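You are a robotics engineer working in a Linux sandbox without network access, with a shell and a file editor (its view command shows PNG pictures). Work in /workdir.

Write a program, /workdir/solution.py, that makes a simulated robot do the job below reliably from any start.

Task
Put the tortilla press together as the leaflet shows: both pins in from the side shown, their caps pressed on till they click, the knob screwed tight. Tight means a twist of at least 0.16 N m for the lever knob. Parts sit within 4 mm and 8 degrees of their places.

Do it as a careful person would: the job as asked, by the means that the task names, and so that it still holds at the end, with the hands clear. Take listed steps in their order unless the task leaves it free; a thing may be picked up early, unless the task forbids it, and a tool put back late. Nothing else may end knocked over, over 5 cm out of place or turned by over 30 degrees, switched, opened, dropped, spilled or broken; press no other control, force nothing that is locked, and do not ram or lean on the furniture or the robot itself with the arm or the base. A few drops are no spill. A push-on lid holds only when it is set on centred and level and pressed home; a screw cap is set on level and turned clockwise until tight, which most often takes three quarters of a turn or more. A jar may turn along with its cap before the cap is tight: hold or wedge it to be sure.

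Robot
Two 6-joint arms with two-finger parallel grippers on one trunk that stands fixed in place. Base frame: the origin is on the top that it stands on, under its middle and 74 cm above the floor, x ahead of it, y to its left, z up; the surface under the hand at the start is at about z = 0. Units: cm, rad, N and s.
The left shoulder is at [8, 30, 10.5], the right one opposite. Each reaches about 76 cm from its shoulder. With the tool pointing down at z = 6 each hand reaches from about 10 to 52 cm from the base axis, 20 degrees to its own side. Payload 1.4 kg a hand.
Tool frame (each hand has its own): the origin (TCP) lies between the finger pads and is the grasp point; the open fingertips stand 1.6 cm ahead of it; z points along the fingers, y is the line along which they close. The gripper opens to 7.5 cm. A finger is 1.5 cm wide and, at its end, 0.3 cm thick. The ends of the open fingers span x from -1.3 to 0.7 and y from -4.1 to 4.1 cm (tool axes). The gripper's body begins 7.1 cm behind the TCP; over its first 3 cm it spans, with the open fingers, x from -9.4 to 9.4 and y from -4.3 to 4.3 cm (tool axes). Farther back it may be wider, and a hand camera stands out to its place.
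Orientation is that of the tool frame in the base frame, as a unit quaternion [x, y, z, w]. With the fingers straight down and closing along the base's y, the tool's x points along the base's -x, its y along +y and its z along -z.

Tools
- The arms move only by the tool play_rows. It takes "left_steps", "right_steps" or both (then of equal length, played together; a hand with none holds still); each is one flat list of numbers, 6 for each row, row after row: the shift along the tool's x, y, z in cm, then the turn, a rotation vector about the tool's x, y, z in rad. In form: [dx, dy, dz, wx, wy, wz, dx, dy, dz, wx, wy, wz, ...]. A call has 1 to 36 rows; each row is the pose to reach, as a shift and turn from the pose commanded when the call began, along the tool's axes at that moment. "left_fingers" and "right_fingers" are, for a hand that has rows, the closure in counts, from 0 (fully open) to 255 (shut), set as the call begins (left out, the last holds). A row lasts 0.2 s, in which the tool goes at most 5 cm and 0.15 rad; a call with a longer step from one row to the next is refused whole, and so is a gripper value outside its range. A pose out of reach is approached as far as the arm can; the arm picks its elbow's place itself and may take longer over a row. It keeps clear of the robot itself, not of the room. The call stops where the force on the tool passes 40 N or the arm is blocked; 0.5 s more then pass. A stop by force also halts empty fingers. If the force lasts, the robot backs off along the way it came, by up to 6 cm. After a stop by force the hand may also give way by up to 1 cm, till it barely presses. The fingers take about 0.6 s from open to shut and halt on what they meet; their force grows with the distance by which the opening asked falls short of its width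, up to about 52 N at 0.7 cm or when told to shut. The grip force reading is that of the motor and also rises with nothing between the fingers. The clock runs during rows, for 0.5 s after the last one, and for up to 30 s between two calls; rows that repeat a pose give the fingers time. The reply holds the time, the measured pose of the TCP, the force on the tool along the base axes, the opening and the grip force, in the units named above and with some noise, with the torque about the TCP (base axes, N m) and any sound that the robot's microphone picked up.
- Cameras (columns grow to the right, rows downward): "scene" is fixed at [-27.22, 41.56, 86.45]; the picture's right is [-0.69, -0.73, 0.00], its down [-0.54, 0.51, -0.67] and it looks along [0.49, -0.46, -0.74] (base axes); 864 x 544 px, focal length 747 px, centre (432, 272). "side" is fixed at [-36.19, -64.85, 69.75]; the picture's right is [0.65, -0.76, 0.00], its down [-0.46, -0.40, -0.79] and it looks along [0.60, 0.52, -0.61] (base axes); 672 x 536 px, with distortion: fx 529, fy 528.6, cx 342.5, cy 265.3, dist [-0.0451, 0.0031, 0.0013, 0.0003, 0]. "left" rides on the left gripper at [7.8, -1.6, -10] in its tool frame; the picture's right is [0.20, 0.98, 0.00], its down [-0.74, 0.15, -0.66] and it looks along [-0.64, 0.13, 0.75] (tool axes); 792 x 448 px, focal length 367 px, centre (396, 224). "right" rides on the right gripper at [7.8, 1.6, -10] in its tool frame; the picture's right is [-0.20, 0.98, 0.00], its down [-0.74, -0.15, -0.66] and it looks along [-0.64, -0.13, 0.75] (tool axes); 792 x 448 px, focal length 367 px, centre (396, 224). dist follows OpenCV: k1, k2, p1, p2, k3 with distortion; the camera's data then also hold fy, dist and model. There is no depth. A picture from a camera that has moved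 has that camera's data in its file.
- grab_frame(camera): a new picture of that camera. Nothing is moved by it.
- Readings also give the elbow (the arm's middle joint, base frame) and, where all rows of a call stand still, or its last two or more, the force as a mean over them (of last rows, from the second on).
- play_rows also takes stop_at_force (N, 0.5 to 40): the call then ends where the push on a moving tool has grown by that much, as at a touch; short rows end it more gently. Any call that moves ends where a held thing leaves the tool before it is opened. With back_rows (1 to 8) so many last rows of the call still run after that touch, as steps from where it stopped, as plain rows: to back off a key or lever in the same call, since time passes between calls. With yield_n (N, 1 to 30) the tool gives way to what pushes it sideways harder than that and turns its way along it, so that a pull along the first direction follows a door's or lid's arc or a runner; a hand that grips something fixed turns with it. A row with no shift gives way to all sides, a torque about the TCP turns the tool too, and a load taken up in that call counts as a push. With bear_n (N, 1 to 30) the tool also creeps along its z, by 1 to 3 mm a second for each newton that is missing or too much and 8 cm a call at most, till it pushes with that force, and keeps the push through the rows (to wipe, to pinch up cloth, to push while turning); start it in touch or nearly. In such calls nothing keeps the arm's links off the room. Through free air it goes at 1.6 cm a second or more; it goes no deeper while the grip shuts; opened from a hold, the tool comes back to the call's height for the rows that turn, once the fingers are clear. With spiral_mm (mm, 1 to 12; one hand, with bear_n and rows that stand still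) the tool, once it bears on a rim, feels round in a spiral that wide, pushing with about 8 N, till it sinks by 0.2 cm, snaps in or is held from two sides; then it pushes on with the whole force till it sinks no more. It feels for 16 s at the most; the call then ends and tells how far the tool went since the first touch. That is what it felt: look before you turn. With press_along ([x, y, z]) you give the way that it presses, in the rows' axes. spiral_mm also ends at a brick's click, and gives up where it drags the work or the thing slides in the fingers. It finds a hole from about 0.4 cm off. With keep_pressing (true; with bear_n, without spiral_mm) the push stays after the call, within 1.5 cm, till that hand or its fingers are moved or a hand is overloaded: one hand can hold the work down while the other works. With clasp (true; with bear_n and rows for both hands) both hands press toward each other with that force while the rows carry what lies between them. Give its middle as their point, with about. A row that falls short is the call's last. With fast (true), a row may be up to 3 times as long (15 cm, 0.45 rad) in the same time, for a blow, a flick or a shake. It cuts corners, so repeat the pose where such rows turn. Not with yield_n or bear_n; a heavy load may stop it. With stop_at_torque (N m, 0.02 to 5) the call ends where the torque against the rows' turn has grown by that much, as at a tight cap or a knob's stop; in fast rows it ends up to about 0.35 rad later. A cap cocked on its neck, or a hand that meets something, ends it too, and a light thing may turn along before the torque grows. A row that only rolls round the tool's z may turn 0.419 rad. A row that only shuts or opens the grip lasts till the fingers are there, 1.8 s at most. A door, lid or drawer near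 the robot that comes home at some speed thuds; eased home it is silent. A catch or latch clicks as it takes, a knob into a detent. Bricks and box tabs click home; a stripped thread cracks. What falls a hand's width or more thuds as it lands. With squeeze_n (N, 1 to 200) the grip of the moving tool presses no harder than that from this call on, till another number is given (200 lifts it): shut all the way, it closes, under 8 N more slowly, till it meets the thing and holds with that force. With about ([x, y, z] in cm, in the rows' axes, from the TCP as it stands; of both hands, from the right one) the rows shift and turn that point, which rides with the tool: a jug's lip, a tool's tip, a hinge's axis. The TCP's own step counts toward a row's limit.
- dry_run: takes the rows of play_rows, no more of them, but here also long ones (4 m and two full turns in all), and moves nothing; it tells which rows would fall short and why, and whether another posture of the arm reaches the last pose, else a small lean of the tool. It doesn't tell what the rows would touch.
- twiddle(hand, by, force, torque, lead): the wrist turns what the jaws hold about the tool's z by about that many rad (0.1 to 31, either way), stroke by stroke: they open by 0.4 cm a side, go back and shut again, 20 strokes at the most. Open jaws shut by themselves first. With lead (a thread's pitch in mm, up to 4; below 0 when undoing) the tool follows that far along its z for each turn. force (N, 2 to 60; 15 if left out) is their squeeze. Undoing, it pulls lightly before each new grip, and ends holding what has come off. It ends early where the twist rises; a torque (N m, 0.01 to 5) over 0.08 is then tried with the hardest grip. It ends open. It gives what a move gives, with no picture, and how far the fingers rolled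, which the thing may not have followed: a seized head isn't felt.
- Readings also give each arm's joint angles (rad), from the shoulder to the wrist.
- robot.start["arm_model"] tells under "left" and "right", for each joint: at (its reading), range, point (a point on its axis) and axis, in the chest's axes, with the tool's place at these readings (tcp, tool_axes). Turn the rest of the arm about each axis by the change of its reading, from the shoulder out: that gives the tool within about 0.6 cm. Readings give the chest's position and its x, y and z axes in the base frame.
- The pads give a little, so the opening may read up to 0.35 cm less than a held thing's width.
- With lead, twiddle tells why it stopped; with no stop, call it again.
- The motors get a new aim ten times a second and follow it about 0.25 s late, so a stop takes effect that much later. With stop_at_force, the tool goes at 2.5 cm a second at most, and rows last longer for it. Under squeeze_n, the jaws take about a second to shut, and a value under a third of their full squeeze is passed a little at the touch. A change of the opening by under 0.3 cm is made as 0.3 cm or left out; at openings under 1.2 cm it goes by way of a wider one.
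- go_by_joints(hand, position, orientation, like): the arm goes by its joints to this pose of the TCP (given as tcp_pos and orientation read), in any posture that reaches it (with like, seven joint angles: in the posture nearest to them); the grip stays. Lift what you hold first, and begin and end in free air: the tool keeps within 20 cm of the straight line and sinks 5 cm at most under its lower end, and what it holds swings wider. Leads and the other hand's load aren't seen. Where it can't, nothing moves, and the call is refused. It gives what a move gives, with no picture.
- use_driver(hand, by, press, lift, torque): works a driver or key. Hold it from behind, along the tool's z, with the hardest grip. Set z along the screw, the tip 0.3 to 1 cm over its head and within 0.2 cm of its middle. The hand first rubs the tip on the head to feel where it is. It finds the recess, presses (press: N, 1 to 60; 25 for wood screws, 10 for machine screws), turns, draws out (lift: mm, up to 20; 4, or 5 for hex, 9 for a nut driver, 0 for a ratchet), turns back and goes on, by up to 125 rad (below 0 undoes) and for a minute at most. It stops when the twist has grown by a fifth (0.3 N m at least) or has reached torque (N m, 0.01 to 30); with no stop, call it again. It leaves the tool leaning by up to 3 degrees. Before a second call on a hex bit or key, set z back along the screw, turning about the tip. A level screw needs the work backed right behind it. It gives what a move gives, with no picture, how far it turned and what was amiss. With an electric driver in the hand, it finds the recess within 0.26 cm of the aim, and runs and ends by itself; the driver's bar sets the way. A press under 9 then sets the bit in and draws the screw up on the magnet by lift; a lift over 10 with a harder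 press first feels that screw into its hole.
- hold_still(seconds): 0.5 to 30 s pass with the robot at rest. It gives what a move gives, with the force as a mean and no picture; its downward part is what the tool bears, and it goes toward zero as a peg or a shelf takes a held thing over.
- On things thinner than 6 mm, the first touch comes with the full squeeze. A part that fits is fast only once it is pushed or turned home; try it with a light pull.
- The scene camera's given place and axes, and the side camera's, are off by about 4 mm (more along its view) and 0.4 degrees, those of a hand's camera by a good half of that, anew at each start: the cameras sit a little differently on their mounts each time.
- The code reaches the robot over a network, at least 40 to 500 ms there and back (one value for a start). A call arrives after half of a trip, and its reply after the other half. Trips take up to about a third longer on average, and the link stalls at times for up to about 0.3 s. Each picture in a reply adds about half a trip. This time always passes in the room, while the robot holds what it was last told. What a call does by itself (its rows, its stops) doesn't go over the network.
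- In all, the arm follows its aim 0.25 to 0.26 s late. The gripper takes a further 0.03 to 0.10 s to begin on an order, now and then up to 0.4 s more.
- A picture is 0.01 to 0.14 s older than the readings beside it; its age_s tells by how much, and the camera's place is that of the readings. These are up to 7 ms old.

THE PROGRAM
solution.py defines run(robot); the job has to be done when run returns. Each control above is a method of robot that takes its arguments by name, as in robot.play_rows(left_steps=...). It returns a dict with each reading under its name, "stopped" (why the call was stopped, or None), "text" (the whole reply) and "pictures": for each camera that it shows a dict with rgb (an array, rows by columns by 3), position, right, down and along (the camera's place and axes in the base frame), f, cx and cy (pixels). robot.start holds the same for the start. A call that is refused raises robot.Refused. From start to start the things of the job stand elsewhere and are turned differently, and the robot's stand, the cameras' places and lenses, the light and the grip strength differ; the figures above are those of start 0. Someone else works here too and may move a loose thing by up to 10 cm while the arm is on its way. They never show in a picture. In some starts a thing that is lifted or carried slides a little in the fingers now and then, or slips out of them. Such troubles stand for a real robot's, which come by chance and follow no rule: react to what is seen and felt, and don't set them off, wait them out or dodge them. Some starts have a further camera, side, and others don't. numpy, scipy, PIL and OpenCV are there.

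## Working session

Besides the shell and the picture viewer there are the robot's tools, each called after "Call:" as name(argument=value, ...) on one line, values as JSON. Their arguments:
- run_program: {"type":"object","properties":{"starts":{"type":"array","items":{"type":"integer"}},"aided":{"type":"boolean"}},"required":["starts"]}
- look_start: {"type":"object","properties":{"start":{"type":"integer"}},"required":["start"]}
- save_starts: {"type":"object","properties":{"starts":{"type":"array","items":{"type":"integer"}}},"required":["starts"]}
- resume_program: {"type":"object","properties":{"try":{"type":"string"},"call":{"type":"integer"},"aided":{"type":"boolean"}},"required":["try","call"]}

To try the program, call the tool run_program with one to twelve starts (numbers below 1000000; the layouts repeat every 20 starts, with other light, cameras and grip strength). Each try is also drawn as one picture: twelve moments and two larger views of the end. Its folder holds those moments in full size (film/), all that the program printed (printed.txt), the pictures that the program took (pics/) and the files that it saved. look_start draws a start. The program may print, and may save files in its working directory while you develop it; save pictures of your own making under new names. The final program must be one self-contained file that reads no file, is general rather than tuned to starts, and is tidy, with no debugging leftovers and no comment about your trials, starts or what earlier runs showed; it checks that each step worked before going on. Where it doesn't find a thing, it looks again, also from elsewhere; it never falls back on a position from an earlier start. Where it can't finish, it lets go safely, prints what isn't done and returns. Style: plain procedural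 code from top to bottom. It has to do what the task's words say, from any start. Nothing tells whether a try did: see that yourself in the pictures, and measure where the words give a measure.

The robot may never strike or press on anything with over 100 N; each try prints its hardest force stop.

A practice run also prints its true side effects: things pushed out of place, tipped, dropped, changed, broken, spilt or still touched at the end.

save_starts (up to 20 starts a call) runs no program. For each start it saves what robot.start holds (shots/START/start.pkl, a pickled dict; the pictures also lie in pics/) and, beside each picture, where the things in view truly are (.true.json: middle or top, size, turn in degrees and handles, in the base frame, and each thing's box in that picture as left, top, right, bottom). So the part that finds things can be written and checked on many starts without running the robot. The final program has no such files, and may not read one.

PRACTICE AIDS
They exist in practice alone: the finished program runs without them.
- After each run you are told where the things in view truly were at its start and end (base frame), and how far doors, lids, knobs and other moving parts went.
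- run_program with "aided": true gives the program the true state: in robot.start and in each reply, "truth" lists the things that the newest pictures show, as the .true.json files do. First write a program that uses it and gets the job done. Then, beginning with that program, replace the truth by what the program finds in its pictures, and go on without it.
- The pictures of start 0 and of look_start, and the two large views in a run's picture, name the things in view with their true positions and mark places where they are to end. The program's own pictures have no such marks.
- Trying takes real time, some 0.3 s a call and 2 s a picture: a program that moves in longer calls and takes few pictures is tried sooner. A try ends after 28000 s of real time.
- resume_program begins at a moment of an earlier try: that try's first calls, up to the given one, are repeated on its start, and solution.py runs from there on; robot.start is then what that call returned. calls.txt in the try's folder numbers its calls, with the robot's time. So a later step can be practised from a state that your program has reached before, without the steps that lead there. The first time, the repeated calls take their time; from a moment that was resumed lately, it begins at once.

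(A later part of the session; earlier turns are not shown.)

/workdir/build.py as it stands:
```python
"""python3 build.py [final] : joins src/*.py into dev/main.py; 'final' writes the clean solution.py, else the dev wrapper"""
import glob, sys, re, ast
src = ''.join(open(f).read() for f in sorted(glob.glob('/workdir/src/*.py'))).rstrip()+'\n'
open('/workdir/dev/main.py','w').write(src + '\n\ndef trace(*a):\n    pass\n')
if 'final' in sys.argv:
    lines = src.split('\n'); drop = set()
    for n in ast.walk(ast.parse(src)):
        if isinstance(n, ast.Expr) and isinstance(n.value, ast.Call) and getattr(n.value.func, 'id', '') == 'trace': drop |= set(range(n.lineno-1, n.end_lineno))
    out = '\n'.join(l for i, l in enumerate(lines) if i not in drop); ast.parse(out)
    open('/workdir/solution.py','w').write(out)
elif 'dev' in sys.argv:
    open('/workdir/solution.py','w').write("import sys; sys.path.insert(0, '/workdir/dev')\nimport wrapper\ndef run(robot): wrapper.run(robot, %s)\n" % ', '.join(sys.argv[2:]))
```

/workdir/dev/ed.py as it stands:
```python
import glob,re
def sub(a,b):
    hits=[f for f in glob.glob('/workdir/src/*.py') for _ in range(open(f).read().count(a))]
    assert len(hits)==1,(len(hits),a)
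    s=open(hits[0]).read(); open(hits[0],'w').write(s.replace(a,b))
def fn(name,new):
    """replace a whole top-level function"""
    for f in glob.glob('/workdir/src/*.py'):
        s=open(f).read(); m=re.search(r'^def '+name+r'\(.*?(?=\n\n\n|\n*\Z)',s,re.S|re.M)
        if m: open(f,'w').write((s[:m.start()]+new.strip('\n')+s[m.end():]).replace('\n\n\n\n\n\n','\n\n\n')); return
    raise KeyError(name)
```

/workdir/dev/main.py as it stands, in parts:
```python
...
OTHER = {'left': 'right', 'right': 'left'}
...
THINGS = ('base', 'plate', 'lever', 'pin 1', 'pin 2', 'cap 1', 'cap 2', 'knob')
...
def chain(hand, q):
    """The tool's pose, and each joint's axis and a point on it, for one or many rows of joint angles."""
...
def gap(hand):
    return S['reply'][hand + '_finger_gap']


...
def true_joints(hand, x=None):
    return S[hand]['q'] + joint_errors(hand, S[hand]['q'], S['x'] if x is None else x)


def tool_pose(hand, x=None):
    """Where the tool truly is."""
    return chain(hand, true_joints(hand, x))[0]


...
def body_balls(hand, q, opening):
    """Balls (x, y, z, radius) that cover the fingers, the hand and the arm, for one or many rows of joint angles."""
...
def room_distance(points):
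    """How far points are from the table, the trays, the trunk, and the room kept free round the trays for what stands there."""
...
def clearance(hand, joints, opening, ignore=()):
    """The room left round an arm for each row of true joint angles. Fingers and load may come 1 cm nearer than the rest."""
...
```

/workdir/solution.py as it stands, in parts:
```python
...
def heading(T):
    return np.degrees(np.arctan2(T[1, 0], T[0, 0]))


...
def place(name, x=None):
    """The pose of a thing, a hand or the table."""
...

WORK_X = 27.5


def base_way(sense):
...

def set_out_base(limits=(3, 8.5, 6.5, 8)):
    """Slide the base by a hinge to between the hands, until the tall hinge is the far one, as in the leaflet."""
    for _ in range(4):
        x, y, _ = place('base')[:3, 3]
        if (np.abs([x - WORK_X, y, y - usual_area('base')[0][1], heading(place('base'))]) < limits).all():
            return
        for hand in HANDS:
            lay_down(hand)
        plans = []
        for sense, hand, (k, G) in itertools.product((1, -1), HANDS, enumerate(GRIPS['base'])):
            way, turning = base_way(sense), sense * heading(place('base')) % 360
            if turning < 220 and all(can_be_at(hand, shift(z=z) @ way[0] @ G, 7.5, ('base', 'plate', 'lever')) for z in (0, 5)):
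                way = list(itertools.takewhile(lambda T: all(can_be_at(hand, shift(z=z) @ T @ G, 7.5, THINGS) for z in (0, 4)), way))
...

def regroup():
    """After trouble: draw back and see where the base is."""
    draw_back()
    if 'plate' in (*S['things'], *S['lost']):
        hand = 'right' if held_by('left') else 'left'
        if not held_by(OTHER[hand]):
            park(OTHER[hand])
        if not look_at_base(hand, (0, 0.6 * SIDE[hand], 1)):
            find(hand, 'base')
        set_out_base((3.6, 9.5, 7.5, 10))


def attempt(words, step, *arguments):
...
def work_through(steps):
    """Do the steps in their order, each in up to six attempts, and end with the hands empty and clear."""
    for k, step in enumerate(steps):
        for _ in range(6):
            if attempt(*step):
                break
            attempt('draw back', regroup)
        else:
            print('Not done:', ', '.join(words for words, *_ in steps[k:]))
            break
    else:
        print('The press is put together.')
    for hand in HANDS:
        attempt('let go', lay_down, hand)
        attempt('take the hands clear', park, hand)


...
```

```bash
cd /workdir/dev; export OMP_NUM_THREADS=1; (python3 mock.py 33 v 2>&1 | grep -v snap | head -24 | cut -c1-160 > ../tmp/a.txt &) ; python3 mock.py 39 v 2>&1 | head -22 | cut -c1-160; sleep 5; cat ../tmp/a.txt
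```

```text
Traceback (most recent call last):
  File "/workdir/dev/main.py", line 2147, in attempt
    step(*arguments)
    ~~~~^^^^^^^^^^^^
  File "/workdir/dev/main.py", line 1401, in survey
    find(USER[name], name)
    ~~~~^^^^^^^^^^^^^^^^^^
  File "/workdir/dev/main.py", line 1381, in find
    raise RuntimeError(f'the {what} was not found')
RuntimeError: the lever was not found
Traceback (most recent call last):
  File "/workdir/dev/main.py", line 2147, in attempt
    step(*arguments)
    ~~~~^^^^^^^^^^^^
  File "/workdir/dev/main.py", line 1395, in survey
    find('right', 'base')
    ~~~~^^^^^^^^^^^^^^^^^
  File "/workdir/dev/main.py", line 1381, in find
    raise RuntimeError(f'the {what} was not found')
RuntimeError: the base was not found
Traceback (most recent call last):
  File "/workdir/dev/main.py", line 2147, in attempt
Traceback (most recent call last):
  File "/workdir/dev/main.py", line 2147, in attempt
    step(*arguments)
    ~~~~^^^^^^^^^^^^
  File "/workdir/dev/main.py", line 1780, in fit_pin
    approach('right', [aim(-2), aim(5.5), aim(5.5, (0, 4))])
    ~~~~~~~~^^^^^^^^^^^^^^^^^^^^^^^^^^^^^^^^^^^^^^^^^^^^^^^^
  File "/workdir/dev/main.py", line 1171, in approach
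    travel(hand, poses[0], opening)
    ~~~~~~^^^^^^^^^^^^^^^^^^^^^^^^^
  File "/workdir/dev/main.py", line 1162, in travel
    raise RuntimeError(f'the {hand} hand found no free way')
RuntimeError: the right hand found no free way
Traceback (most recent call last):
  File "/workdir/dev/main.py", line 2147, in attempt
    step(*arguments)
    ~~~~^^^^^^^^^^^^
  File "/workdir/dev/main.py", line 1780, in fit_pin
    approach('right', [aim(-2), aim(5.5), aim(5.5, (0, 4))])
    ~~~~~~~~^^^^^^^^^^^^^^^^^^^^^^^^^^^^^^^^^^^^^^^^^^^^^^^^
  File "/workdir/dev/main.py", line 1171, in approach
    travel(hand, poses[0], opening)
    ~~~~~~^^^^^^^^^^^^^^^^^^^^^^^^^
  File "/workdir/dev/main.py", line 1162, in travel
```

```bash
cd /workdir/dev; cat > t2.py <<'EOF'
import sys, mock, main as M
from main import *
real = M.go_to
def go_to(hand, goal, opening):
    ok = real(hand, goal, opening)
    if not ok:
        o = gap(hand) if opening is None else opening
        b = body_balls(hand, goal, o)
        print('go_to failed', hand, 'from', true_joints(hand), tool_pose(hand)[:3,3], 'goal', goal, chain(hand, goal)[0][:3,3], 'clear', clearance(hand, [true_joints(hand), goal], o), 'no other', clearance(hand, [true_joints(hand), goal], o, [OTHER[hand]]), 'no things', clearance(hand, [true_joints(hand), goal], o, [OTHER[hand], *THINGS]), 'room', room_distance(b[:, :3])-b[:,3], 'other', tool_pose(OTHER[hand])[:3,3]); sys.exit()
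    return ok
M.go_to = go_to
rv = M.viewpoint
def vp(hand, *a):
    g = rv(hand, *a)
    if g is None: print('no viewpoint', hand, true_joints(hand)); sys.exit()
    return g
M.viewpoint = vp
np.set_printoptions(precision=2)
mock.go(int(sys.argv[1]), False)
EOF
export OMP_NUM_THREADS=1; python3 t2.py 39 & python3 t2.py 33; wait
```

```text
go_to failed right from [-0.04  1.38 -1.39  2.89  1.56 -0.04] [ 29.67 -30.99  15.5 ] goal [-0.01  0.22  1.68  1.41  1.19  0.46] [ 31.44 -22.41  12.68] clear [-1.29  9.54] no other [-1.29  9.54] no things [-1.29  9.54] room [10.48  8.54 11.15  9.13 12.5  10.28 15.13 12.66 14.25 11.78 14.17 11.7  22.51 20.99 13.61 13.51 16.34 13.27  8.45 12.1  12.64 13.49 17.12 17.11 19.44 19.08 18.74 18.4  18.06 17.72 17.38 17.04 17.74
  4.87  1.  ] other [37.83 31.52 12.45]
go_to failed right from [ 1.12 -0.27  2.17  1.36  1.61 -0.31] [ 13.44 -19.04  10.5 ] goal [ 1.12 -0.21  2.38  1.09  1.61 -0.31] [ 13.44 -19.04   4.3 ] clear [ 0.94 -0.77] no other [ 0.94 -0.77] no things [ 0.94 -0.77] room [ 2.26  2.26  3.13  3.13  4.71  4.71  7.03  6.42  7.12  7.12  7.73  7.73 12.88 14.1   7.73 11.37 15.18 13.15  8.5  12.15 15.81 19.46 20.17 20.87 23.23 23.22 23.2  21.19 19.41 17.92 16.75 15.97 21.53
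  3.93  1.04] other [30. 31. 16.]
```

```bash
cd /workdir; for f in runs/0*/log.txt; do grep -B1 'slipped' $f | grep -v DROP | awk -v f=$f '{p=p"\n"$0} END{}' ; done; grep -c DROP runs/017*/log.txt; grep 'slipped' runs/0{0,1}*/log.txt | grep -v '017_' | cut -c1-120; grep -h TROUBLE runs/01[2-7]*/log.txt | cut -d' ' -f4- | sort | uniq -c | sort -rn | head -30
```

```text
runs/017_start1/log.txt:2
runs/017_start14/log.txt:2
runs/017_start15/log.txt:2
runs/017_start16/log.txt:5
runs/017_start17/log.txt:1
runs/017_start4/log.txt:1
runs/017_start7/log.txt:4
runs/006_start19/log.txt:443 1063s TROUBLE the knob slipped out of the right hand
runs/008_start1/log.txt:366 961s TROUBLE the knob slipped out of the right hand
runs/013_start19/log.txt:200 455s TROUBLE the lever slipped out of the right hand
runs/014_start45/log.txt:219 593s TROUBLE the lever slipped out of the right hand
     32 the plate had moved
      7 the pin slipped out of the right hand
      5 the lever slipped out of the right hand
      5 the lever cannot be gripped where it lies
      5 the left hand found no free way
      4 the plate slipped out of the left hand
      4 the place for the pin is out of reach
      4 the fingers met something at the pin
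      3 the right hand was stopped on its way
      3 the press cannot be held
      3 the lever had moved
      3 the cap did not click
      3 the base had moved
      2 the pin had moved
      2 the lever is not in line with its hinge
      2 the left hand cannot reach
      2 the knob had moved
      2 the cap slipped out of the left hand
      2 the cap did not find its pin
      1 the plate and the base were not seen together
      1 the lever lies askew
      1 the knob slipped out of the right hand
      1 the knob did not find its stud
      1 the base was not found
      1 the base did not come to its place
```

```bash
cd /workdir/dev; cat > e0.py <<'EOF'
from ed import *
sub('''def set_out_base(limits=(3, 8.5, 6.5, 8)):''', '''def set_out_base(slack=1.):''')
sub("heading(place('base'))]) < limits).all():", "heading(place('base'))]) < slack * WORK_PLAY + (0, 5, 3, 0)).all():")
sub("WORK_X = 27.5\n", "WORK_X = 27.5\nWORK_PLAY = np.array([3, 3.5, 3.5, 8])  # of the base: along x, from the robot's middle, from the trays' middle, in heading\n")
sub('''def regroup():
    """After trouble: draw back and see where the base is."""''', '''def regroup(slack):
    """After trouble: draw back, see where the base is, and set it right if it is too far off."""''')
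sub("set_out_base((3.6, 9.5, 7.5, 10))", "set_out_base(slack)")
sub('''        for _ in range(6):
            if attempt(*step):
                break
            attempt('draw back', regroup)''', '''        for slack in (1.25, 1.25, 1.25, 0.6, 0.6, 9):
            if attempt(*step):
                break
            attempt('draw back', regroup, slack)''')
EOF
python3 e0.py; cd ..; python3 build.py dev "verbose=False"; cat solution.py
```

```text
import sys; sys.path.insert(0, '/workdir/dev')
import wrapper
def run(robot): wrapper.run(robot, verbose=False)
```

Call:
run_program(starts=[17,19,45,117,122,123,126,128,130,132], aided=true)

```text
start 17: the program ran to its end; ended at 1300 s after 500 calls; force stops 0; side effects: none; picture: runs/019_start17/film.png
truly, at the start (base frame, cm): press base middle [25.0, 4.7, 3.9], turned -111.0 degrees; upper press plate middle [39.9, 36.4, 2.0], turned -90.0 degrees; press lever middle [35.7, -17.5, 1.9], turned -90.0 degrees; hinge pin middle [40.7, -29.0, 1.3], turned -102.0 degrees; hinge pin middle [46.7, -29.0, 1.3], turned -102.0 degrees; lever knob middle [27.2, -29.5, 2.3], turned -90.0 degrees; pin cap middle [23.9, 33.2, 1.3], turned 172.0 degrees; pin cap middle [23.9, 26.7, 1.3], turned 172.0 degrees; blue plate tray middle [35.9, 34.4, 0.8], turned -90.0 degrees; blue lever tray middle [36.2, -24.5, 0.8], turned -90.0 degrees; yellow t-shirt middle [34.8, -53.0, 3.9], its own corners (two of the hem, then the upper outer ends) [[34.1, -57.9, 0.6], [35.8, -53.4, 0.5], [42.9, -47.7, 0.5], [24.2, -54.7, 0.5]], the middle of its top edge [33.8, -48.8, 1.1], 18% lying open; blue washing basket middle [34.2, -53.0, 3.5], turned -90.0 degrees; green dish towel middle [58.8, -53.4, 2.2],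 its own corners [[67.5, -46.9, 0.5], [50.7, -44.2, 0.5], [50.3, -58.8, 0.5], [67.5, -61.2, 0.5]], 25% lying open; grey linen basket middle [58.9, -53.0, 2.3], turned -90.0 degrees; press leaflet middle [63.8, 5.0, 13.3], turned -90.0 degrees; pink washing basket middle [34.2, 63.0, 3.5], turned -90.0 degrees
truly, at the end (base frame, cm): press base middle [27.3, 0.9, 3.9], turned -90.0 degrees; upper press plate middle [25.8, 0.9, 4.0], turned -90.0 degrees; press lever middle [26.1, 1.0, 7.1], turned -90.0 degrees; hinge pin middle [37.5, 0.8, 6.6], turned -179.0 degrees; hinge pin middle [17.0, 0.8, 3.3], turned 180.0 degrees; lever knob middle [15.3, 1.0, 9.4], turned 51.0 degrees; pin cap middle [37.5, 4.5, 6.6], turned -4.0 degrees; pin cap middle [17.0, 4.6, 3.3], turned 0.0 degrees; blue plate tray middle [35.9, 34.4, 0.8], turned -90.0 degrees; blue lever tray middle [36.2, -24.5, 0.8], turned -90.0 degrees; yellow t-shirt middle [34.8, -53.0, 3.9], its own corners (two of the hem, then the upper outer ends) [[34.1, -57.9, 0.6], [35.8, -53.4, 0.5], [42.9, -47.7, 0.5], [24.2, -54.7, 0.5]], the middle of its top edge [33.8, -48.8, 1.1], 18% lying open; blue washing basket middle [34.2, -53.0, 3.5], turned -90.0 degrees; teal t-shirt middle [33.9, 63.7, 4.0], its own corners (two of the hem, then the upper outer ends) [[34.1, 55.9, 0.5], [33.9, 62.4, 0.5], [43.0, 68.5, 0.5], [26.0, 57.9, 0.5]], the middle of its top edge [35.5, 71.0, 1.6], 18% lying open; pink washing basket middle [34.2, 63.0, 3.5], turned -90.0 degrees; green dish towel middle [58.8, -53.4, 2.2], its own corners [[67.5, -46.9, 0.5], [50.7, -44.2, 0.5], [50.3, -58.8, 0.5], [67.5, -61.2, 0.5]], 25% lying open; grey linen basket middle [58.9, -53.0, 2.3], turned -90.0 degrees
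Trouble (fit the plate): the plate slipped out of the left hand
The press is put together.

start 19: the program did not end by itself; ended at 130 s after 62 calls; force stops 0; side effects: tp plate is still touched; picture: runs/019_start19/film.png
truly, at the start (base frame, cm): press base middle [37.6, -0.1, 3.9], turned -56.0 degrees; upper press plate middle [40.3, 31.5, 2.0], turned -90.0 degrees; press lever middle [34.8, -23.5, 1.9], turned -88.0 degrees; hinge pin middle [40.1, -34.8, 1.3], turned -100.0 degrees; hinge pin middle [46.1, -34.6, 1.3], turned -99.0 degrees; lever knob middle [19.9, -36.4, 2.3], turned 82.0 degrees; pin cap middle [24.2, 28.5, 1.3], turned 172.0 degrees; pin cap middle [24.2, 22.0, 1.3], turned 172.0 degrees; blue plate tray middle [36.2, 29.5, 0.8], turned -90.0 degrees; blue lever tray middle [35.4, -30.5, 0.8], turned -88.0 degrees; yellow t-shirt middle [34.8, -58.0, 3.9], its own corners (two of the hem, then the upper outer ends) [[34.1, -62.9, 0.6], [35.8, -58.4, 0.5], [42.9, -52.7, 0.5], [24.2, -59.7, 0.5]], the middle of its top edge [33.8, -53.8, 1.1], 18% lying open; pink washing basket middle [34.2, 58.0, 3.5], turned -90.0 degrees; teal t-shirt middle [33.9, 58.7, 4.0], its own corners (two of the hem, then the upper outer ends) [[34.1, 50.9, 0.5], [33.9, 57.4, 0.5], [43.0, 63.5, 0.5], [26.0, 52.9, 0.5]], the middle of its top edge [35.5, 66.0, 1.6], 18% lying open; blue washing basket middle [34.2, -58.0, 3.5], turned -90.0 degrees; orange napkin middle [58.6, 58.0, 2.0], its own corners [[50.4, 63.6, 0.5], [53.0, 50.0, 0.5], [64.2, 49.1, 2.7], [67.5, 66.1, 2.2]], 31% lying open; white linen basket middle [58.9, 58.0, 2.3], turned -90.0 degrees
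truly, at the end (base frame, cm): press base middle [32.3, -5.5, 3.9], turned -92.0 degrees; upper press plate middle [26.2, -1.5, 8.4], turned -91.0 degrees; press lever middle [34.8, -23.5, 1.9], turned -88.0 degrees; hinge pin middle [40.1, -34.8, 1.3], turned -100.0 degrees; hinge pin middle [46.1, -34.6, 1.3], turned -99.0 degrees; lever knob middle [19.9, -36.4, 2.3], turned 82.0 degrees; pin cap middle [24.2, 28.5, 1.3], turned 172.0 degrees; pin cap middle [24.2, 22.0, 1.3], turned 172.0 degrees; blue lever tray middle [35.4, -30.5, 0.8], turned -88.0 degrees; yellow t-shirt middle [34.8, -58.0, 3.9], its own corners (two of the hem, then the upper outer ends) [[34.1, -62.9, 0.6], [35.8, -58.4, 0.5], [42.9, -52.7, 0.5], [24.2, -59.7, 0.5]], the middle of its top edge [33.8, -53.8, 1.1], 18% lying open; blue washing basket middle [34.2, -58.0, 3.5], turned -90.0 degrees; blue plate tray middle [36.2, 29.5, 0.8], turned -90.0 degrees; press leaflet middle [63.8, 0.0, 13.3], turned -90.0 degrees

start 45: the program ran to its end; ended at 1212 s after 551 calls; force stops 0; side effects: none; picture: runs/019_start45/film.png
truly, at the start (base frame, cm): press base middle [29.4, -4.6, 3.9], turned -75.0 degrees; upper press plate middle [41.4, 21.5, 2.0], turned 14.0 degrees; press lever middle [35.7, -27.5, 1.9], turned -90.0 degrees; hinge pin middle [40.7, -39.0, 1.3], turned -102.0 degrees; hinge pin middle [46.7, -39.0, 1.3], turned -102.0 degrees; lever knob middle [21.1, -42.5, 2.3], turned 31.0 degrees; pin cap middle [24.2, 23.5, 1.3], turned 172.0 degrees; pin cap middle [24.2, 17.0, 1.3], turned 172.0 degrees; blue plate tray middle [36.2, 24.5, 0.8], turned -90.0 degrees; blue lever tray middle [36.2, -34.5, 0.8], turned -90.0 degrees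; teal t-shirt middle [33.9, 53.7, 4.0], its own corners (two of the hem, then the upper outer ends) [[34.1, 45.9, 0.5], [33.9, 52.4, 0.5], [43.0, 58.5, 0.5], [26.0, 47.9, 0.5]], the middle of its top edge [35.5, 61.0, 1.6], 18% lying open; pink washing basket middle [34.2, 53.0, 3.5], turned -90.0 degrees; orange napkin middle [58.6, 53.0, 2.0], its own corners [[50.4, 58.6, 0.5], [53.0, 45.0, 0.5], [64.2, 44.1, 2.7], [67.5, 61.1, 2.2]], 31% lying open; white linen basket middle [58.9, 53.0, 2.3], turned -90.0 degrees; press leaflet middle [63.8, -5.0, 13.3], turned -90.0 degrees; yellow t-shirt middle [34.8, -63.0, 3.9], its own corners (two of the hem, then the upper outer ends) [[34.1, -67.9, 0.6], [35.8, -63.4, 0.5], [42.9, -57.7, 0.5], [24.2, -64.7, 0.5]], the middle of its top edge [33.8, -58.8, 1.1], 18% lying open
truly, at the end (base frame, cm): press base middle [27.1, -1.5, 3.9], turned -93.0 degrees; upper press plate middle [25.5, -1.4, 4.0], turned -93.0 degrees; press lever middle [25.9, -1.3, 7.1], turned -93.0 degrees; hinge pin middle [16.8, -1.0, 3.3], turned -3.0 degrees; hinge pin middle [37.3, -2.0, 6.6], turned 178.0 degrees; lever knob middle [15.1, -0.8, 9.4], turned 177.0 degrees; pin cap middle [17.0, 2.7, 3.3], turned 177.0 degrees; blue lever tray middle [36.2, -34.5, 0.8], turned -90.0 degrees; blue plate tray middle [36.2, 24.5, 0.8], turned -90.0 degrees; teal t-shirt middle [33.9, 53.7, 4.0], its own corners (two of the hem, then the upper outer ends) [[34.1, 45.9, 0.5], [33.9, 52.4, 0.5], [43.0, 58.5, 0.5], [26.0, 47.9, 0.5]], the middle of its top edge [35.5, 61.0, 1.6], 18% lying open; pink washing basket middle [34.2, 53.0, 3.5], turned -90.0 degrees; yellow t-shirt middle [34.8, -63.0, 3.9], its own corners (two of the hem, then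 the upper outer ends) [[34.1, -67.9, 0.6], [35.8, -63.4, 0.5], [42.9, -57.7, 0.5], [24.2, -64.7, 0.5]], the middle of its top edge [33.8, -58.8, 1.1], 18% lying open; blue washing basket middle [34.2, -63.0, 3.5], turned -90.0 degrees; orange napkin middle [58.6, 53.0, 2.0], its own corners [[50.4, 58.6, 0.5], [53.0, 45.0, 0.5], [64.2, 44.1, 2.7], [67.5, 61.1, 2.2]], 31% lying open; white linen basket middle [58.9, 53.0, 2.3], turned -90.0 degrees; press leaflet middle [63.8, -5.0, 13.3], turned -90.0 degrees
The press is put together.

start 117: the program ran to its end; ended at 1400 s after 537 calls; force stops 0; side effects: none; picture: runs/019_start117/film.png
truly, at the start (base frame, cm): press base middle [25.0, 4.7, 3.9], turned -111.0 degrees; upper press plate middle [39.9, 36.4, 2.0], turned -90.0 degrees; press lever middle [35.7, -17.5, 1.9], turned -90.0 degrees; hinge pin middle [40.7, -29.0, 1.3], turned -102.0 degrees; hinge pin middle [46.7, -29.0, 1.3], turned -102.0 degrees; lever knob middle [27.2, -29.5, 2.3], turned -90.0 degrees; pin cap middle [23.9, 33.2, 1.3], turned 172.0 degrees; pin cap middle [23.9, 26.7, 1.3], turned 172.0 degrees; blue plate tray middle [35.9, 34.4, 0.8], turned -90.0 degrees; blue lever tray middle [36.2, -24.5, 0.8], turned -90.0 degrees; yellow t-shirt middle [34.8, -53.0, 3.9], its own corners (two of the hem, then the upper outer ends) [[34.1, -57.9, 0.6], [35.8, -53.4, 0.5], [42.9, -47.7, 0.5], [24.2, -54.7, 0.5]], the middle of its top edge [33.8, -48.8, 1.1], 18% lying open; blue washing basket middle [34.2, -53.0, 3.5], turned -90.0 degrees; green dish towel middle [58.8, -53.4, 2.2], its own corners [[67.5, -46.9, 0.5], [50.7, -44.2, 0.5], [50.3, -58.8, 0.5], [67.5, -61.2, 0.5]], 25% lying open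; grey linen basket middle [58.9, -53.0, 2.3], turned -90.0 degrees; press leaflet middle [63.8, 5.0, 13.3], turned -90.0 degrees; pink washing basket middle [34.2, 63.0, 3.5], turned -90.0 degrees
truly, at the end (base frame, cm): press base middle [26.8, 1.2, 3.9], turned -91.0 degrees; upper press plate middle [25.3, 1.3, 4.0], turned -90.0 degrees; press lever middle [25.6, 1.3, 7.1], turned -91.0 degrees; hinge pin middle [37.0, 1.0, 6.6], turned -1.0 degrees; hinge pin middle [16.5, 1.3, 3.3], turned 0.0 degrees; lever knob middle [14.8, 1.4, 9.4], turned 60.0 degrees; pin cap middle [16.5, 5.1, 3.3], turned 0.0 degrees; pin cap middle [37.1, 4.8, 6.6], turned -165.0 degrees; blue plate tray middle [35.9, 34.4, 0.8], turned -90.0 degrees; blue lever tray middle [36.2, -24.5, 0.8], turned -90.0 degrees; yellow t-shirt middle [34.8, -53.0, 3.9], its own corners (two of the hem, then the upper outer ends) [[34.1, -57.9, 0.6], [35.8, -53.4, 0.5], [42.9, -47.7, 0.5], [24.2, -54.7, 0.5]], the middle of its top edge [33.8, -48.8, 1.1], 18% lying open; blue washing basket middle [34.2, -53.0, 3.5], turned -90.0 degrees; teal t-shirt middle [33.9, 63.7, 4.0], its own corners (two of the hem, then the upper outer ends) [[34.1, 55.9, 0.5], [33.9, 62.4, 0.5], [43.0, 68.5, 0.5], [26.0, 57.9, 0.5]], the middle of its top edge [35.5, 71.0, 1.6], 18% lying open; pink washing basket middle [34.2, 63.0, 3.5], turned -90.0 degrees; green dish towel middle [58.8, -53.4, 2.2], its own corners [[67.5, -46.9, 0.5], [50.7, -44.2, 0.5], [50.3, -58.8, 0.5], [67.5, -61.2, 0.5]], 25% lying open; grey linen basket middle [58.9, -53.0, 2.3], turned -90.0 degrees
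The press is put together.

start 122: the program did not end by itself; ended at 251 s after 110 calls; force stops 0; side effects: tp pin1 is still touched; picture: runs/019_start122/film.png
truly, at the start (base frame, cm): press base middle [24.9, 1.1, 3.9], turned -76.0 degrees; upper press plate middle [38.1, 29.5, 2.0], turned -138.0 degrees; press lever middle [34.8, -24.0, 1.9], turned -88.0 degrees; hinge pin middle [40.2, -35.3, 1.3], turned -100.0 degrees; hinge pin middle [46.2, -35.1, 1.3], turned -100.0 degrees; lever knob middle [21.7, -42.8, 2.3], turned 47.0 degrees; pin cap middle [22.7, 28.2, 1.3], turned 175.0 degrees; pin cap middle [23.1, 21.7, 1.3], turned 175.0 degrees; blue plate tray middle [34.6, 29.9, 0.8], turned -87.0 degrees; blue lever tray middle [35.5, -31.0, 0.8], turned -88.0 degrees; yellow t-shirt middle [34.8, -58.0, 3.9], its own corners (two of the hem, then the upper outer ends) [[34.1, -62.9, 0.6], [35.8, -58.4, 0.5], [42.9, -52.7, 0.5], [24.2, -59.7, 0.5]], the middle of its top edge [33.8, -53.8, 1.1], 18% lying open; pink washing basket middle [34.2, 58.0, 3.5], turned -90.0 degrees; teal t-shirt middle [33.9, 58.7, 4.0], its own corners (two of the hem, then the upper outer ends) [[34.1, 50.9, 0.5], [33.9, 57.4, 0.5], [43.0, 63.5, 0.5], [26.0, 52.9, 0.5]], the middle of its top edge [35.5, 66.0, 1.6], 18% lying open; blue washing basket middle [34.2, -58.0, 3.5], turned -90.0 degrees; orange napkin middle [58.6, 58.0, 2.0], its own corners [[50.4, 63.6, 0.5], [53.0, 50.0, 0.5], [64.2, 49.1, 2.7], [67.5, 66.1, 2.2]], 31% lying open; white linen basket middle [58.9, 58.0, 2.3], turned -90.0 degrees
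truly, at the end (base frame, cm): press base middle [26.7, 0.7, 3.9], turned -91.0 degrees; upper press plate middle [25.1, 0.8, 4.0], turned -90.0 degrees; press lever middle [34.8, -24.0, 1.9], turned -88.0 degrees; hinge pin middle [40.2, -35.3, 1.3], turned -100.0 degrees; hinge pin middle [16.5, -6.6, 3.3], turned -113.0 degrees; lever knob middle [21.7, -42.8, 2.3], turned 47.0 degrees; pin cap middle [22.7, 28.2, 1.3], turned 175.0 degrees; pin cap middle [23.1, 21.7, 1.3], turned 175.0 degrees; blue plate tray middle [34.6, 29.9, 0.8], turned -87.0 degrees; blue lever tray middle [35.5, -31.0, 0.8], turned -88.0 degrees; teal t-shirt middle [33.9, 58.7, 4.0], its own corners (two of the hem, then the upper outer ends) [[34.1, 50.9, 0.5], [33.9, 57.4, 0.5], [43.0, 63.5, 0.5], [26.0, 52.9, 0.5]], the middle of its top edge [35.5, 66.0, 1.6], 18% lying open; pink washing basket middle [34.2, 58.0, 3.5], turned -90.0 degrees; orange napkin middle [58.6, 58.0, 2.0], its own corners [[50.4, 63.6, 0.5], [53.0, 50.0, 0.5], [64.2, 49.1, 2.7], [67.5, 66.1, 2.2]], 31% lying open; white linen basket middle [58.9, 58.0, 2.3], turned -90.0 degrees

start 123: the program ran to its end; ended at 1302 s after 558 calls; force stops 0; side effects: none; picture: runs/019_start123/film.png
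truly, at the start (base frame, cm): press base middle [24.2, -0.5, 3.9], turned -77.0 degrees; upper press plate middle [40.3, 31.5, 2.0], turned -90.0 degrees; press lever middle [34.6, -23.0, 1.9], turned -87.0 degrees; hinge pin middle [40.2, -34.1, 1.3], turned -99.0 degrees; hinge pin middle [46.2, -33.8, 1.3], turned -99.0 degrees; lever knob middle [23.8, -36.6, 2.3], turned 94.0 degrees; pin cap middle [24.2, 28.5, 1.3], turned 172.0 degrees; pin cap middle [24.2, 22.0, 1.3], turned 172.0 degrees; blue plate tray middle [36.2, 29.5, 0.8], turned -90.0 degrees; blue lever tray middle [35.5, -29.9, 0.8], turned -87.0 degrees; yellow t-shirt middle [34.8, -58.0, 3.9], its own corners (two of the hem, then the upper outer ends) [[34.1, -62.9, 0.6], [35.8, -58.4, 0.5], [42.9, -52.7, 0.5], [24.2, -59.7, 0.5]], the middle of its top edge [33.8, -53.8, 1.1], 18% lying open; pink washing basket middle [34.2, 58.0, 3.5], turned -90.0 degrees; teal t-shirt middle [33.9, 58.7, 4.0], its own corners (two of the hem, then the upper outer ends) [[34.1, 50.9, 0.5], [33.9, 57.4, 0.5], [43.0, 63.5, 0.5], [26.0, 52.9, 0.5]], the middle of its top edge [35.5, 66.0, 1.6], 18% lying open; blue washing basket middle [34.2, -58.0, 3.5], turned -90.0 degrees; orange napkin middle [58.6, 58.0, 2.0], its own corners [[50.4, 63.6, 0.5], [53.0, 50.0, 0.5], [64.2, 49.1, 2.7], [67.5, 66.1, 2.2]], 31% lying open; white linen basket middle [58.9, 58.0, 2.3], turned -90.0 degrees
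truly, at the end (base frame, cm): press base middle [26.5, -0.3, 3.9], turned -95.0 degrees; upper press plate middle [24.9, -0.2, 4.0], turned -95.0 degrees; press lever middle [25.4, -0.2, 7.1], turned -95.0 degrees; hinge pin middle [40.8, -1.7, 0.6], turned -35.0 degrees; hinge pin middle [16.2, 0.5, 3.3], turned 175.0 degrees; lever knob middle [23.8, -36.6, 2.3], turned 94.0 degrees; pin cap middle [16.5, 4.3, 3.3], turned 158.0 degrees; pin cap middle [30.4, 31.0, 1.3], turned -157.0 degrees; blue lever tray middle [35.5, -29.9, 0.8], turned -87.0 degrees; blue plate tray middle [36.2, 29.5, 0.8], turned -90.0 degrees; yellow t-shirt middle [34.8, -58.0, 3.9], its own corners (two of the hem, then the upper outer ends) [[34.1, -62.9, 0.6], [35.8, -58.4, 0.5], [42.9, -52.7, 0.5], [24.2, -59.7, 0.5]], the middle of its top edge [33.8, -53.8, 1.1], 18% lying open; teal t-shirt middle [33.9, 58.7, 4.0], its own corners (two of the hem, then the upper outer ends) [[34.1, 50.9, 0.5], [33.9, 57.4, 0.5], [43.0, 63.5, 0.5], [26.0, 52.9, 0.5]], the middle of its top edge [35.5, 66.0, 1.6], 18% lying open; pink washing basket middle [34.2, 58.0, 3.5], turned -90.0 degrees; blue washing basket middle [34.2, -58.0, 3.5], turned -90.0 degrees; orange napkin middle [58.6, 58.0, 2.0], its own corners [[50.4, 63.6, 0.5], [53.0, 50.0, 0.5], [64.2, 49.1, 2.7], [67.5, 66.1, 2.2]], 31% lying open; green dish towel middle [58.8, -58.4, 2.2], its own corners [[67.5, -51.9, 0.5], [50.7, -49.2, 0.5], [50.3, -63.8, 0.5], [67.5, -66.2, 0.5]], 25% lying open
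Trouble (fit the plate): the plate slipped out of the left hand
Trouble (fit the second cap): the cap did not click
Trouble (fit the second cap): the cap did not click
Trouble (fit the second cap): the cap did not click
Trouble (fit the second cap): the cap did not click
Trouble (fit the second cap): the cap did not click
Trouble (draw back): the base is out of reach
Trouble (fit the second cap): the cap did not click
Not done: fit the second cap, fit the knob, straighten the lever

start 126: the program ran to its end; ended at 1318 s after 496 calls; force stops 0; side effects: none; picture: runs/019_start126/film.png
truly, at the start (base frame, cm): press base middle [32.2, 8.6, 3.9], turned -73.0 degrees; upper press plate middle [39.7, 34.8, 2.0], turned -34.0 degrees; press lever middle [34.7, -13.1, 1.9], turned -91.0 degrees; hinge pin middle [39.6, -24.6, 1.3], turned -102.0 degrees; hinge pin middle [45.6, -24.6, 1.3], turned -102.0 degrees; lever knob middle [24.5, -27.1, 2.3], turned -104.0 degrees; pin cap middle [23.3, 38.1, 1.3], turned 172.0 degrees; pin cap middle [23.3, 31.6, 1.3], turned 172.0 degrees; blue plate tray middle [35.4, 39.1, 0.8], turned -91.0 degrees; blue lever tray middle [35.1, -20.1, 0.8], turned -91.0 degrees; yellow t-shirt middle [34.8, -48.0, 3.9], its own corners (two of the hem, then the upper outer ends) [[34.1, -52.9, 0.6], [35.8, -48.4, 0.5], [42.9, -42.7, 0.5], [24.2, -49.7, 0.5]], the middle of its top edge [33.8, -43.8, 1.1], 18% lying open; blue washing basket middle [34.2, -48.0, 3.5], turned -90.0 degrees; green dish towel middle [58.8, -48.4, 2.2], its own corners [[67.5, -41.9, 0.5], [50.7, -39.2, 0.5], [50.3, -53.8, 0.5], [67.5, -56.2, 0.5]], 25% lying open; grey linen basket middle [58.9, -48.0, 2.3], turned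 -90.0 degrees; press leaflet middle [63.8, 10.0, 13.3], turned -90.0 degrees; pink washing basket middle [34.2, 68.0, 3.5], turned -90.0 degrees
truly, at the end (base frame, cm): press base middle [28.5, 4.1, 3.9], turned -90.0 degrees; upper press plate middle [27.0, 4.1, 4.0], turned -90.0 degrees; press lever middle [27.4, 4.1, 7.1], turned -89.0 degrees; hinge pin middle [38.8, 4.0, 6.6], turned -70.0 degrees; hinge pin middle [18.2, 4.0, 3.3], turned 0.0 degrees; lever knob middle [16.5, 4.0, 9.4], turned 47.0 degrees; pin cap middle [18.2, 7.8, 3.3], turned 180.0 degrees; pin cap middle [38.8, 7.8, 6.6], turned 0.0 degrees; blue plate tray middle [35.4, 39.1, 0.8], turned -91.0 degrees; blue lever tray middle [35.1, -20.1, 0.8], turned -91.0 degrees; yellow t-shirt middle [34.8, -48.0, 3.9], its own corners (two of the hem, then the upper outer ends) [[34.1, -52.9, 0.6], [35.8, -48.4, 0.5], [42.9, -42.7, 0.5], [24.2, -49.7, 0.5]], the middle of its top edge [33.8, -43.8, 1.1], 18% lying open; blue washing basket middle [34.2, -48.0, 3.5], turned -90.0 degrees; green dish towel middle [58.8, -48.4, 2.2], its own corners [[67.5, -41.9, 0.5], [50.7, -39.2, 0.5], [50.3, -53.8, 0.5], [67.5, -56.2, 0.5]], 25% lying open; grey linen basket middle [58.9, -48.0, 2.3], turned -90.0 degrees; press leaflet middle [63.8, 10.0, 13.3], turned -90.0 degrees; teal t-shirt middle [33.9, 68.7, 4.0], its own corners (two of the hem, then the upper outer ends) [[34.1, 60.9, 0.5], [33.9, 67.4, 0.5], [43.0, 73.5, 0.5], [26.0, 62.9, 0.5]], the middle of its top edge [35.5, 76.0, 1.6], 18% lying open
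The press is put together.

start 128: the program ran to its end; ended at 1483 s after 570 calls; force stops 0; side effects: none; picture: runs/019_start128/film.png
truly, at the start (base frame, cm): press base middle [22.0, -7.3, 3.9], turned -114.0 degrees; upper press plate middle [44.0, 28.4, 2.0], turned -9.0 degrees; press lever middle [35.1, -29.4, 1.9], turned -90.0 degrees; hinge pin middle [40.0, -40.9, 1.3], turned -102.0 degrees; hinge pin middle [46.0, -40.9, 1.3], turned -102.0 degrees; lever knob middle [20.2, -47.3, 2.3], turned -85.0 degrees; pin cap middle [24.2, 23.5, 1.3], turned 171.0 degrees; pin cap middle [24.2, 17.0, 1.3], turned 171.0 degrees; blue plate tray middle [36.2, 24.5, 0.8], turned -90.0 degrees; blue lever tray middle [35.5, -36.4, 0.8], turned -90.0 degrees; teal t-shirt middle [33.9, 53.7, 4.0], its own corners (two of the hem, then the upper outer ends) [[34.1, 45.9, 0.5], [33.9, 52.4, 0.5], [43.0, 58.5, 0.5], [26.0, 47.9, 0.5]], the middle of its top edge [35.5, 61.0, 1.6], 18% lying open; pink washing basket middle [34.2, 53.0, 3.5], turned -90.0 degrees; orange napkin middle [58.6, 53.0, 2.0], its own corners [[50.4, 58.6, 0.5], [53.0, 45.0, 0.5], [64.2, 44.1, 2.7], [67.5, 61.1, 2.2]], 31% lying open; white linen basket middle [58.9, 53.0, 2.3], turned -90.0 degrees; press leaflet middle [63.9, -6.3, 13.3], turned -90.0 degrees; yellow t-shirt middle [34.8, -63.0, 3.9], its own corners (two of the hem, then the upper outer ends) [[34.1, -67.9, 0.6], [35.8, -63.4, 0.5], [42.9, -57.7, 0.5], [24.2, -64.7, 0.5]], the middle of its top edge [33.8, -58.8, 1.1], 18% lying open
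truly, at the end (base frame, cm): press base middle [26.1, -5.0, 3.9], turned -94.0 degrees; upper press plate middle [24.6, -4.8, 4.0], turned -94.0 degrees; press lever middle [25.0, -4.9, 7.1], turned -93.0 degrees; hinge pin middle [15.8, -4.4, 3.3], turned -4.0 degrees; hinge pin middle [41.1, -4.1, 0.6], turned -96.0 degrees; lever knob middle [20.2, -47.3, 2.3], turned -85.0 degrees; pin cap middle [16.1, -0.6, 3.3], turned -3.0 degrees; pin cap middle [30.0, 31.7, 1.3], turned -126.0 degrees; blue lever tray middle [35.5, -36.4, 0.8], turned -90.0 degrees; blue plate tray middle [36.2, 24.5, 0.8], turned -90.0 degrees; teal t-shirt middle [33.9, 53.7, 4.0], its own corners (two of the hem, then the upper outer ends) [[34.1, 45.9, 0.5], [33.9, 52.4, 0.5], [43.0, 58.5, 0.5], [26.0, 47.9, 0.5]], the middle of its top edge [35.5, 61.0, 1.6], 18% lying open; pink washing basket middle [34.2, 53.0, 3.5], turned -90.0 degrees; yellow t-shirt middle [34.8, -63.0, 3.9], its own corners (two of the hem, then the upper outer ends) [[34.1, -67.9, 0.6], [35.8, -63.4, 0.5], [42.9, -57.7, 0.5], [24.2, -64.7, 0.5]], the middle of its top edge [33.8, -58.8, 1.1], 18% lying open; blue washing basket middle [34.2, -63.0, 3.5], turned -90.0 degrees; orange napkin middle [58.6, 53.0, 2.0], its own corners [[50.4, 58.6, 0.5], [53.0, 45.0, 0.5], [64.2, 44.1, 2.7], [67.5, 61.1, 2.2]], 31% lying open; white linen basket middle [58.9, 53.0, 2.3], turned -90.0 degrees
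Trouble (fit the second cap): the cap did not click
Trouble (fit the second cap): the cap did not click
Trouble (fit the second cap): the cap did not click
Trouble (fit the second cap): the cap did not click
Trouble (fit the second cap): the cap did not click
Trouble (draw back): the base is out of reach
Trouble (fit the second cap): the cap did not click
Not done: fit the second cap, fit the knob, straighten the lever

start 130: the program ran to its end; ended at 1225 s after 534 calls; force stops 0; side effects: none; picture: runs/019_start130/film.png
truly, at the start (base frame, cm): press base middle [28.7, 7.3, 3.9], turned 78.0 degrees; upper press plate middle [41.2, 36.6, 2.0], turned 1.0 degrees; press lever middle [34.8, -13.7, 1.9], turned -92.0 degrees; hinge pin middle [39.4, -25.3, 1.3], turned -104.0 degrees; hinge pin middle [45.4, -25.5, 1.3], turned -104.0 degrees; lever knob middle [22.3, -24.1, 2.3], turned 175.0 degrees; pin cap middle [24.2, 38.5, 1.3], turned 172.0 degrees; pin cap middle [24.2, 32.0, 1.3], turned 172.0 degrees; blue plate tray middle [36.2, 39.5, 0.8], turned -90.0 degrees; blue lever tray middle [35.0, -20.7, 0.8], turned -92.0 degrees; yellow t-shirt middle [34.8, -48.0, 3.9], its own corners (two of the hem, then the upper outer ends) [[34.1, -52.9, 0.6], [35.8, -48.4, 0.5], [42.9, -42.7, 0.5], [24.2, -49.7, 0.5]], the middle of its top edge [33.8, -43.8, 1.1], 18% lying open; blue washing basket middle [34.2, -48.0, 3.5], turned -90.0 degrees; green dish towel middle [58.8, -48.4, 2.2], its own corners [[67.5, -41.9, 0.5], [50.7, -39.2, 0.5], [50.3, -53.8, 0.5], [67.5, -56.2, 0.5]], 25% lying open; grey linen basket middle [58.9, -48.0, 2.3], turned -90.0 degrees; press leaflet middle [63.8, 10.0, 13.3], turned -90.0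 degrees; pink washing basket middle [34.2, 68.0, 3.5], turned -90.0 degrees
truly, at the end (base frame, cm): press base middle [27.6, 4.7, 3.9], turned -90.0 degrees; upper press plate middle [26.1, 4.7, 4.0], turned -90.0 degrees; press lever middle [26.5, 4.8, 7.1], turned -90.0 degrees; hinge pin middle [37.9, 4.6, 6.6], turned -179.0 degrees; hinge pin middle [17.3, 4.6, 3.3], turned 0.0 degrees; lever knob middle [15.6, 4.8, 9.4], turned -36.0 degrees; pin cap middle [17.3, 8.4, 3.3], turned 180.0 degrees; pin cap middle [37.9, 8.4, 6.6], turned -2.0 degrees; blue plate tray middle [36.2, 39.5, 0.8], turned -90.0 degrees; blue lever tray middle [35.0, -20.7, 0.8], turned -92.0 degrees; yellow t-shirt middle [34.8, -48.0, 3.9], its own corners (two of the hem, then the upper outer ends) [[34.1, -52.9, 0.6], [35.8, -48.4, 0.5], [42.9, -42.7, 0.5], [24.2, -49.7, 0.5]], the middle of its top edge [33.8, -43.8, 1.1], 18% lying open; blue washing basket middle [34.2, -48.0, 3.5], turned -90.0 degrees; green dish towel middle [58.8, -48.4, 2.2], its own corners [[67.5, -41.9, 0.5], [50.7, -39.2, 0.5], [50.3, -53.8, 0.5], [67.5, -56.2, 0.5]], 25% lying open; grey linen basket middle [58.9, -48.0, 2.3], turned -90.0 degrees; teal t-shirt middle [33.9, 68.7, 4.0], its own corners (two of the hem, then the upper outer ends) [[34.1, 60.9, 0.5], [33.9, 67.4, 0.5], [43.0, 73.5, 0.5], [26.0, 62.9, 0.5]], the middle of its top edge [35.5, 76.0, 1.6], 18% lying open; pink washing basket middle [34.2, 68.0, 3.5], turned -90.0 degrees
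Trouble (fit the lever): the lever slipped out of the right hand
The press is put together.

start 132: the program ran to its end; ended at 1227 s after 514 calls; force stops 0; side effects: none; picture: runs/019_start132/film.png
truly, at the start (base frame, cm): press base middle [33.6, 9.3, 3.9], turned -113.0 degrees; upper press plate middle [40.4, 42.8, 2.0], turned 111.0 degrees; press lever middle [34.3, -14.2, 1.9], turned -95.0 degrees; hinge pin middle [38.3, -26.0, 1.3], turned -107.0 degrees; hinge pin middle [44.2, -26.5, 1.3], turned -107.0 degrees; lever knob middle [19.2, -28.3, 2.3], turned -132.0 degrees; pin cap middle [24.2, 38.5, 1.3], turned 171.0 degrees; pin cap middle [24.2, 32.0, 1.3], turned 171.0 degrees; blue plate tray middle [36.2, 39.5, 0.8], turned -90.0 degrees; blue lever tray middle [34.2, -21.2, 0.8], turned -95.0 degrees; yellow t-shirt middle [34.8, -48.0, 3.9], its own corners (two of the hem, then the upper outer ends) [[34.1, -52.9, 0.6], [35.8, -48.4, 0.5], [42.9, -42.7, 0.5], [24.2, -49.7, 0.5]], the middle of its top edge [33.8, -43.8, 1.1], 18% lying open; blue washing basket middle [34.2, -48.0, 3.5], turned -90.0 degrees; green dish towel middle [58.8, -48.4, 2.2], its own corners [[67.5, -41.9, 0.5], [50.7, -39.2, 0.5], [50.3, -53.8, 0.5], [67.5, -56.2, 0.5]], 25% lying open; grey linen basket middle [58.9, -48.0, 2.3], turned -90.0 degrees; press leaflet middle [63.8, 10.0, 13.3], turned -90.0 degrees; pink washing basket middle [34.2, 68.0, 3.5], turned -90.0 degrees
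truly, at the end (base frame, cm): press base middle [27.5, 7.4, 3.9], turned -85.0 degrees; upper press plate middle [26.0, 7.2, 4.0], turned -85.0 degrees; press lever middle [26.4, 7.3, 7.1], turned -85.0 degrees; hinge pin middle [37.7, 8.3, 6.6], turned -174.0 degrees; hinge pin middle [17.3, 6.4, 3.3], turned -175.0 degrees; lever knob middle [15.6, 6.3, 9.4], turned 50.0 degrees; pin cap middle [17.0, 10.1, 3.3], turned -176.0 degrees; pin cap middle [37.4, 12.0, 6.6], turned -172.0 degrees; blue lever tray middle [34.2, -21.2, 0.8], turned -95.0 degrees; blue plate tray middle [36.2, 39.5, 0.8], turned -90.0 degrees; yellow t-shirt middle [34.8, -48.0, 3.9], its own corners (two of the hem, then the upper outer ends) [[34.1, -52.9, 0.6], [35.8, -48.4, 0.5], [42.9, -42.7, 0.5], [24.2, -49.7, 0.5]], the middle of its top edge [33.8, -43.8, 1.1], 18% lying open; blue washing basket middle [34.2, -48.0, 3.5], turned -90.0 degrees; green dish towel middle [58.8, -48.4, 2.2], its own corners [[67.5, -41.9, 0.5], [50.7, -39.2, 0.5], [50.3, -53.8, 0.5], [67.5, -56.2, 0.5]], 25% lying open; grey linen basket middle [58.9, -48.0, 2.3], turned -90.0 degrees; teal t-shirt middle [33.9, 68.7, 4.0], its own corners (two of the hem, then the upper outer ends) [[34.1, 60.9, 0.5], [33.9, 67.4, 0.5], [43.0, 73.5, 0.5], [26.0, 62.9, 0.5]], the middle of its top edge [35.5, 76.0, 1.6], 18% lying open; pink washing basket middle [34.2, 68.0, 3.5], turned -90.0 degrees
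The press is put together.
```

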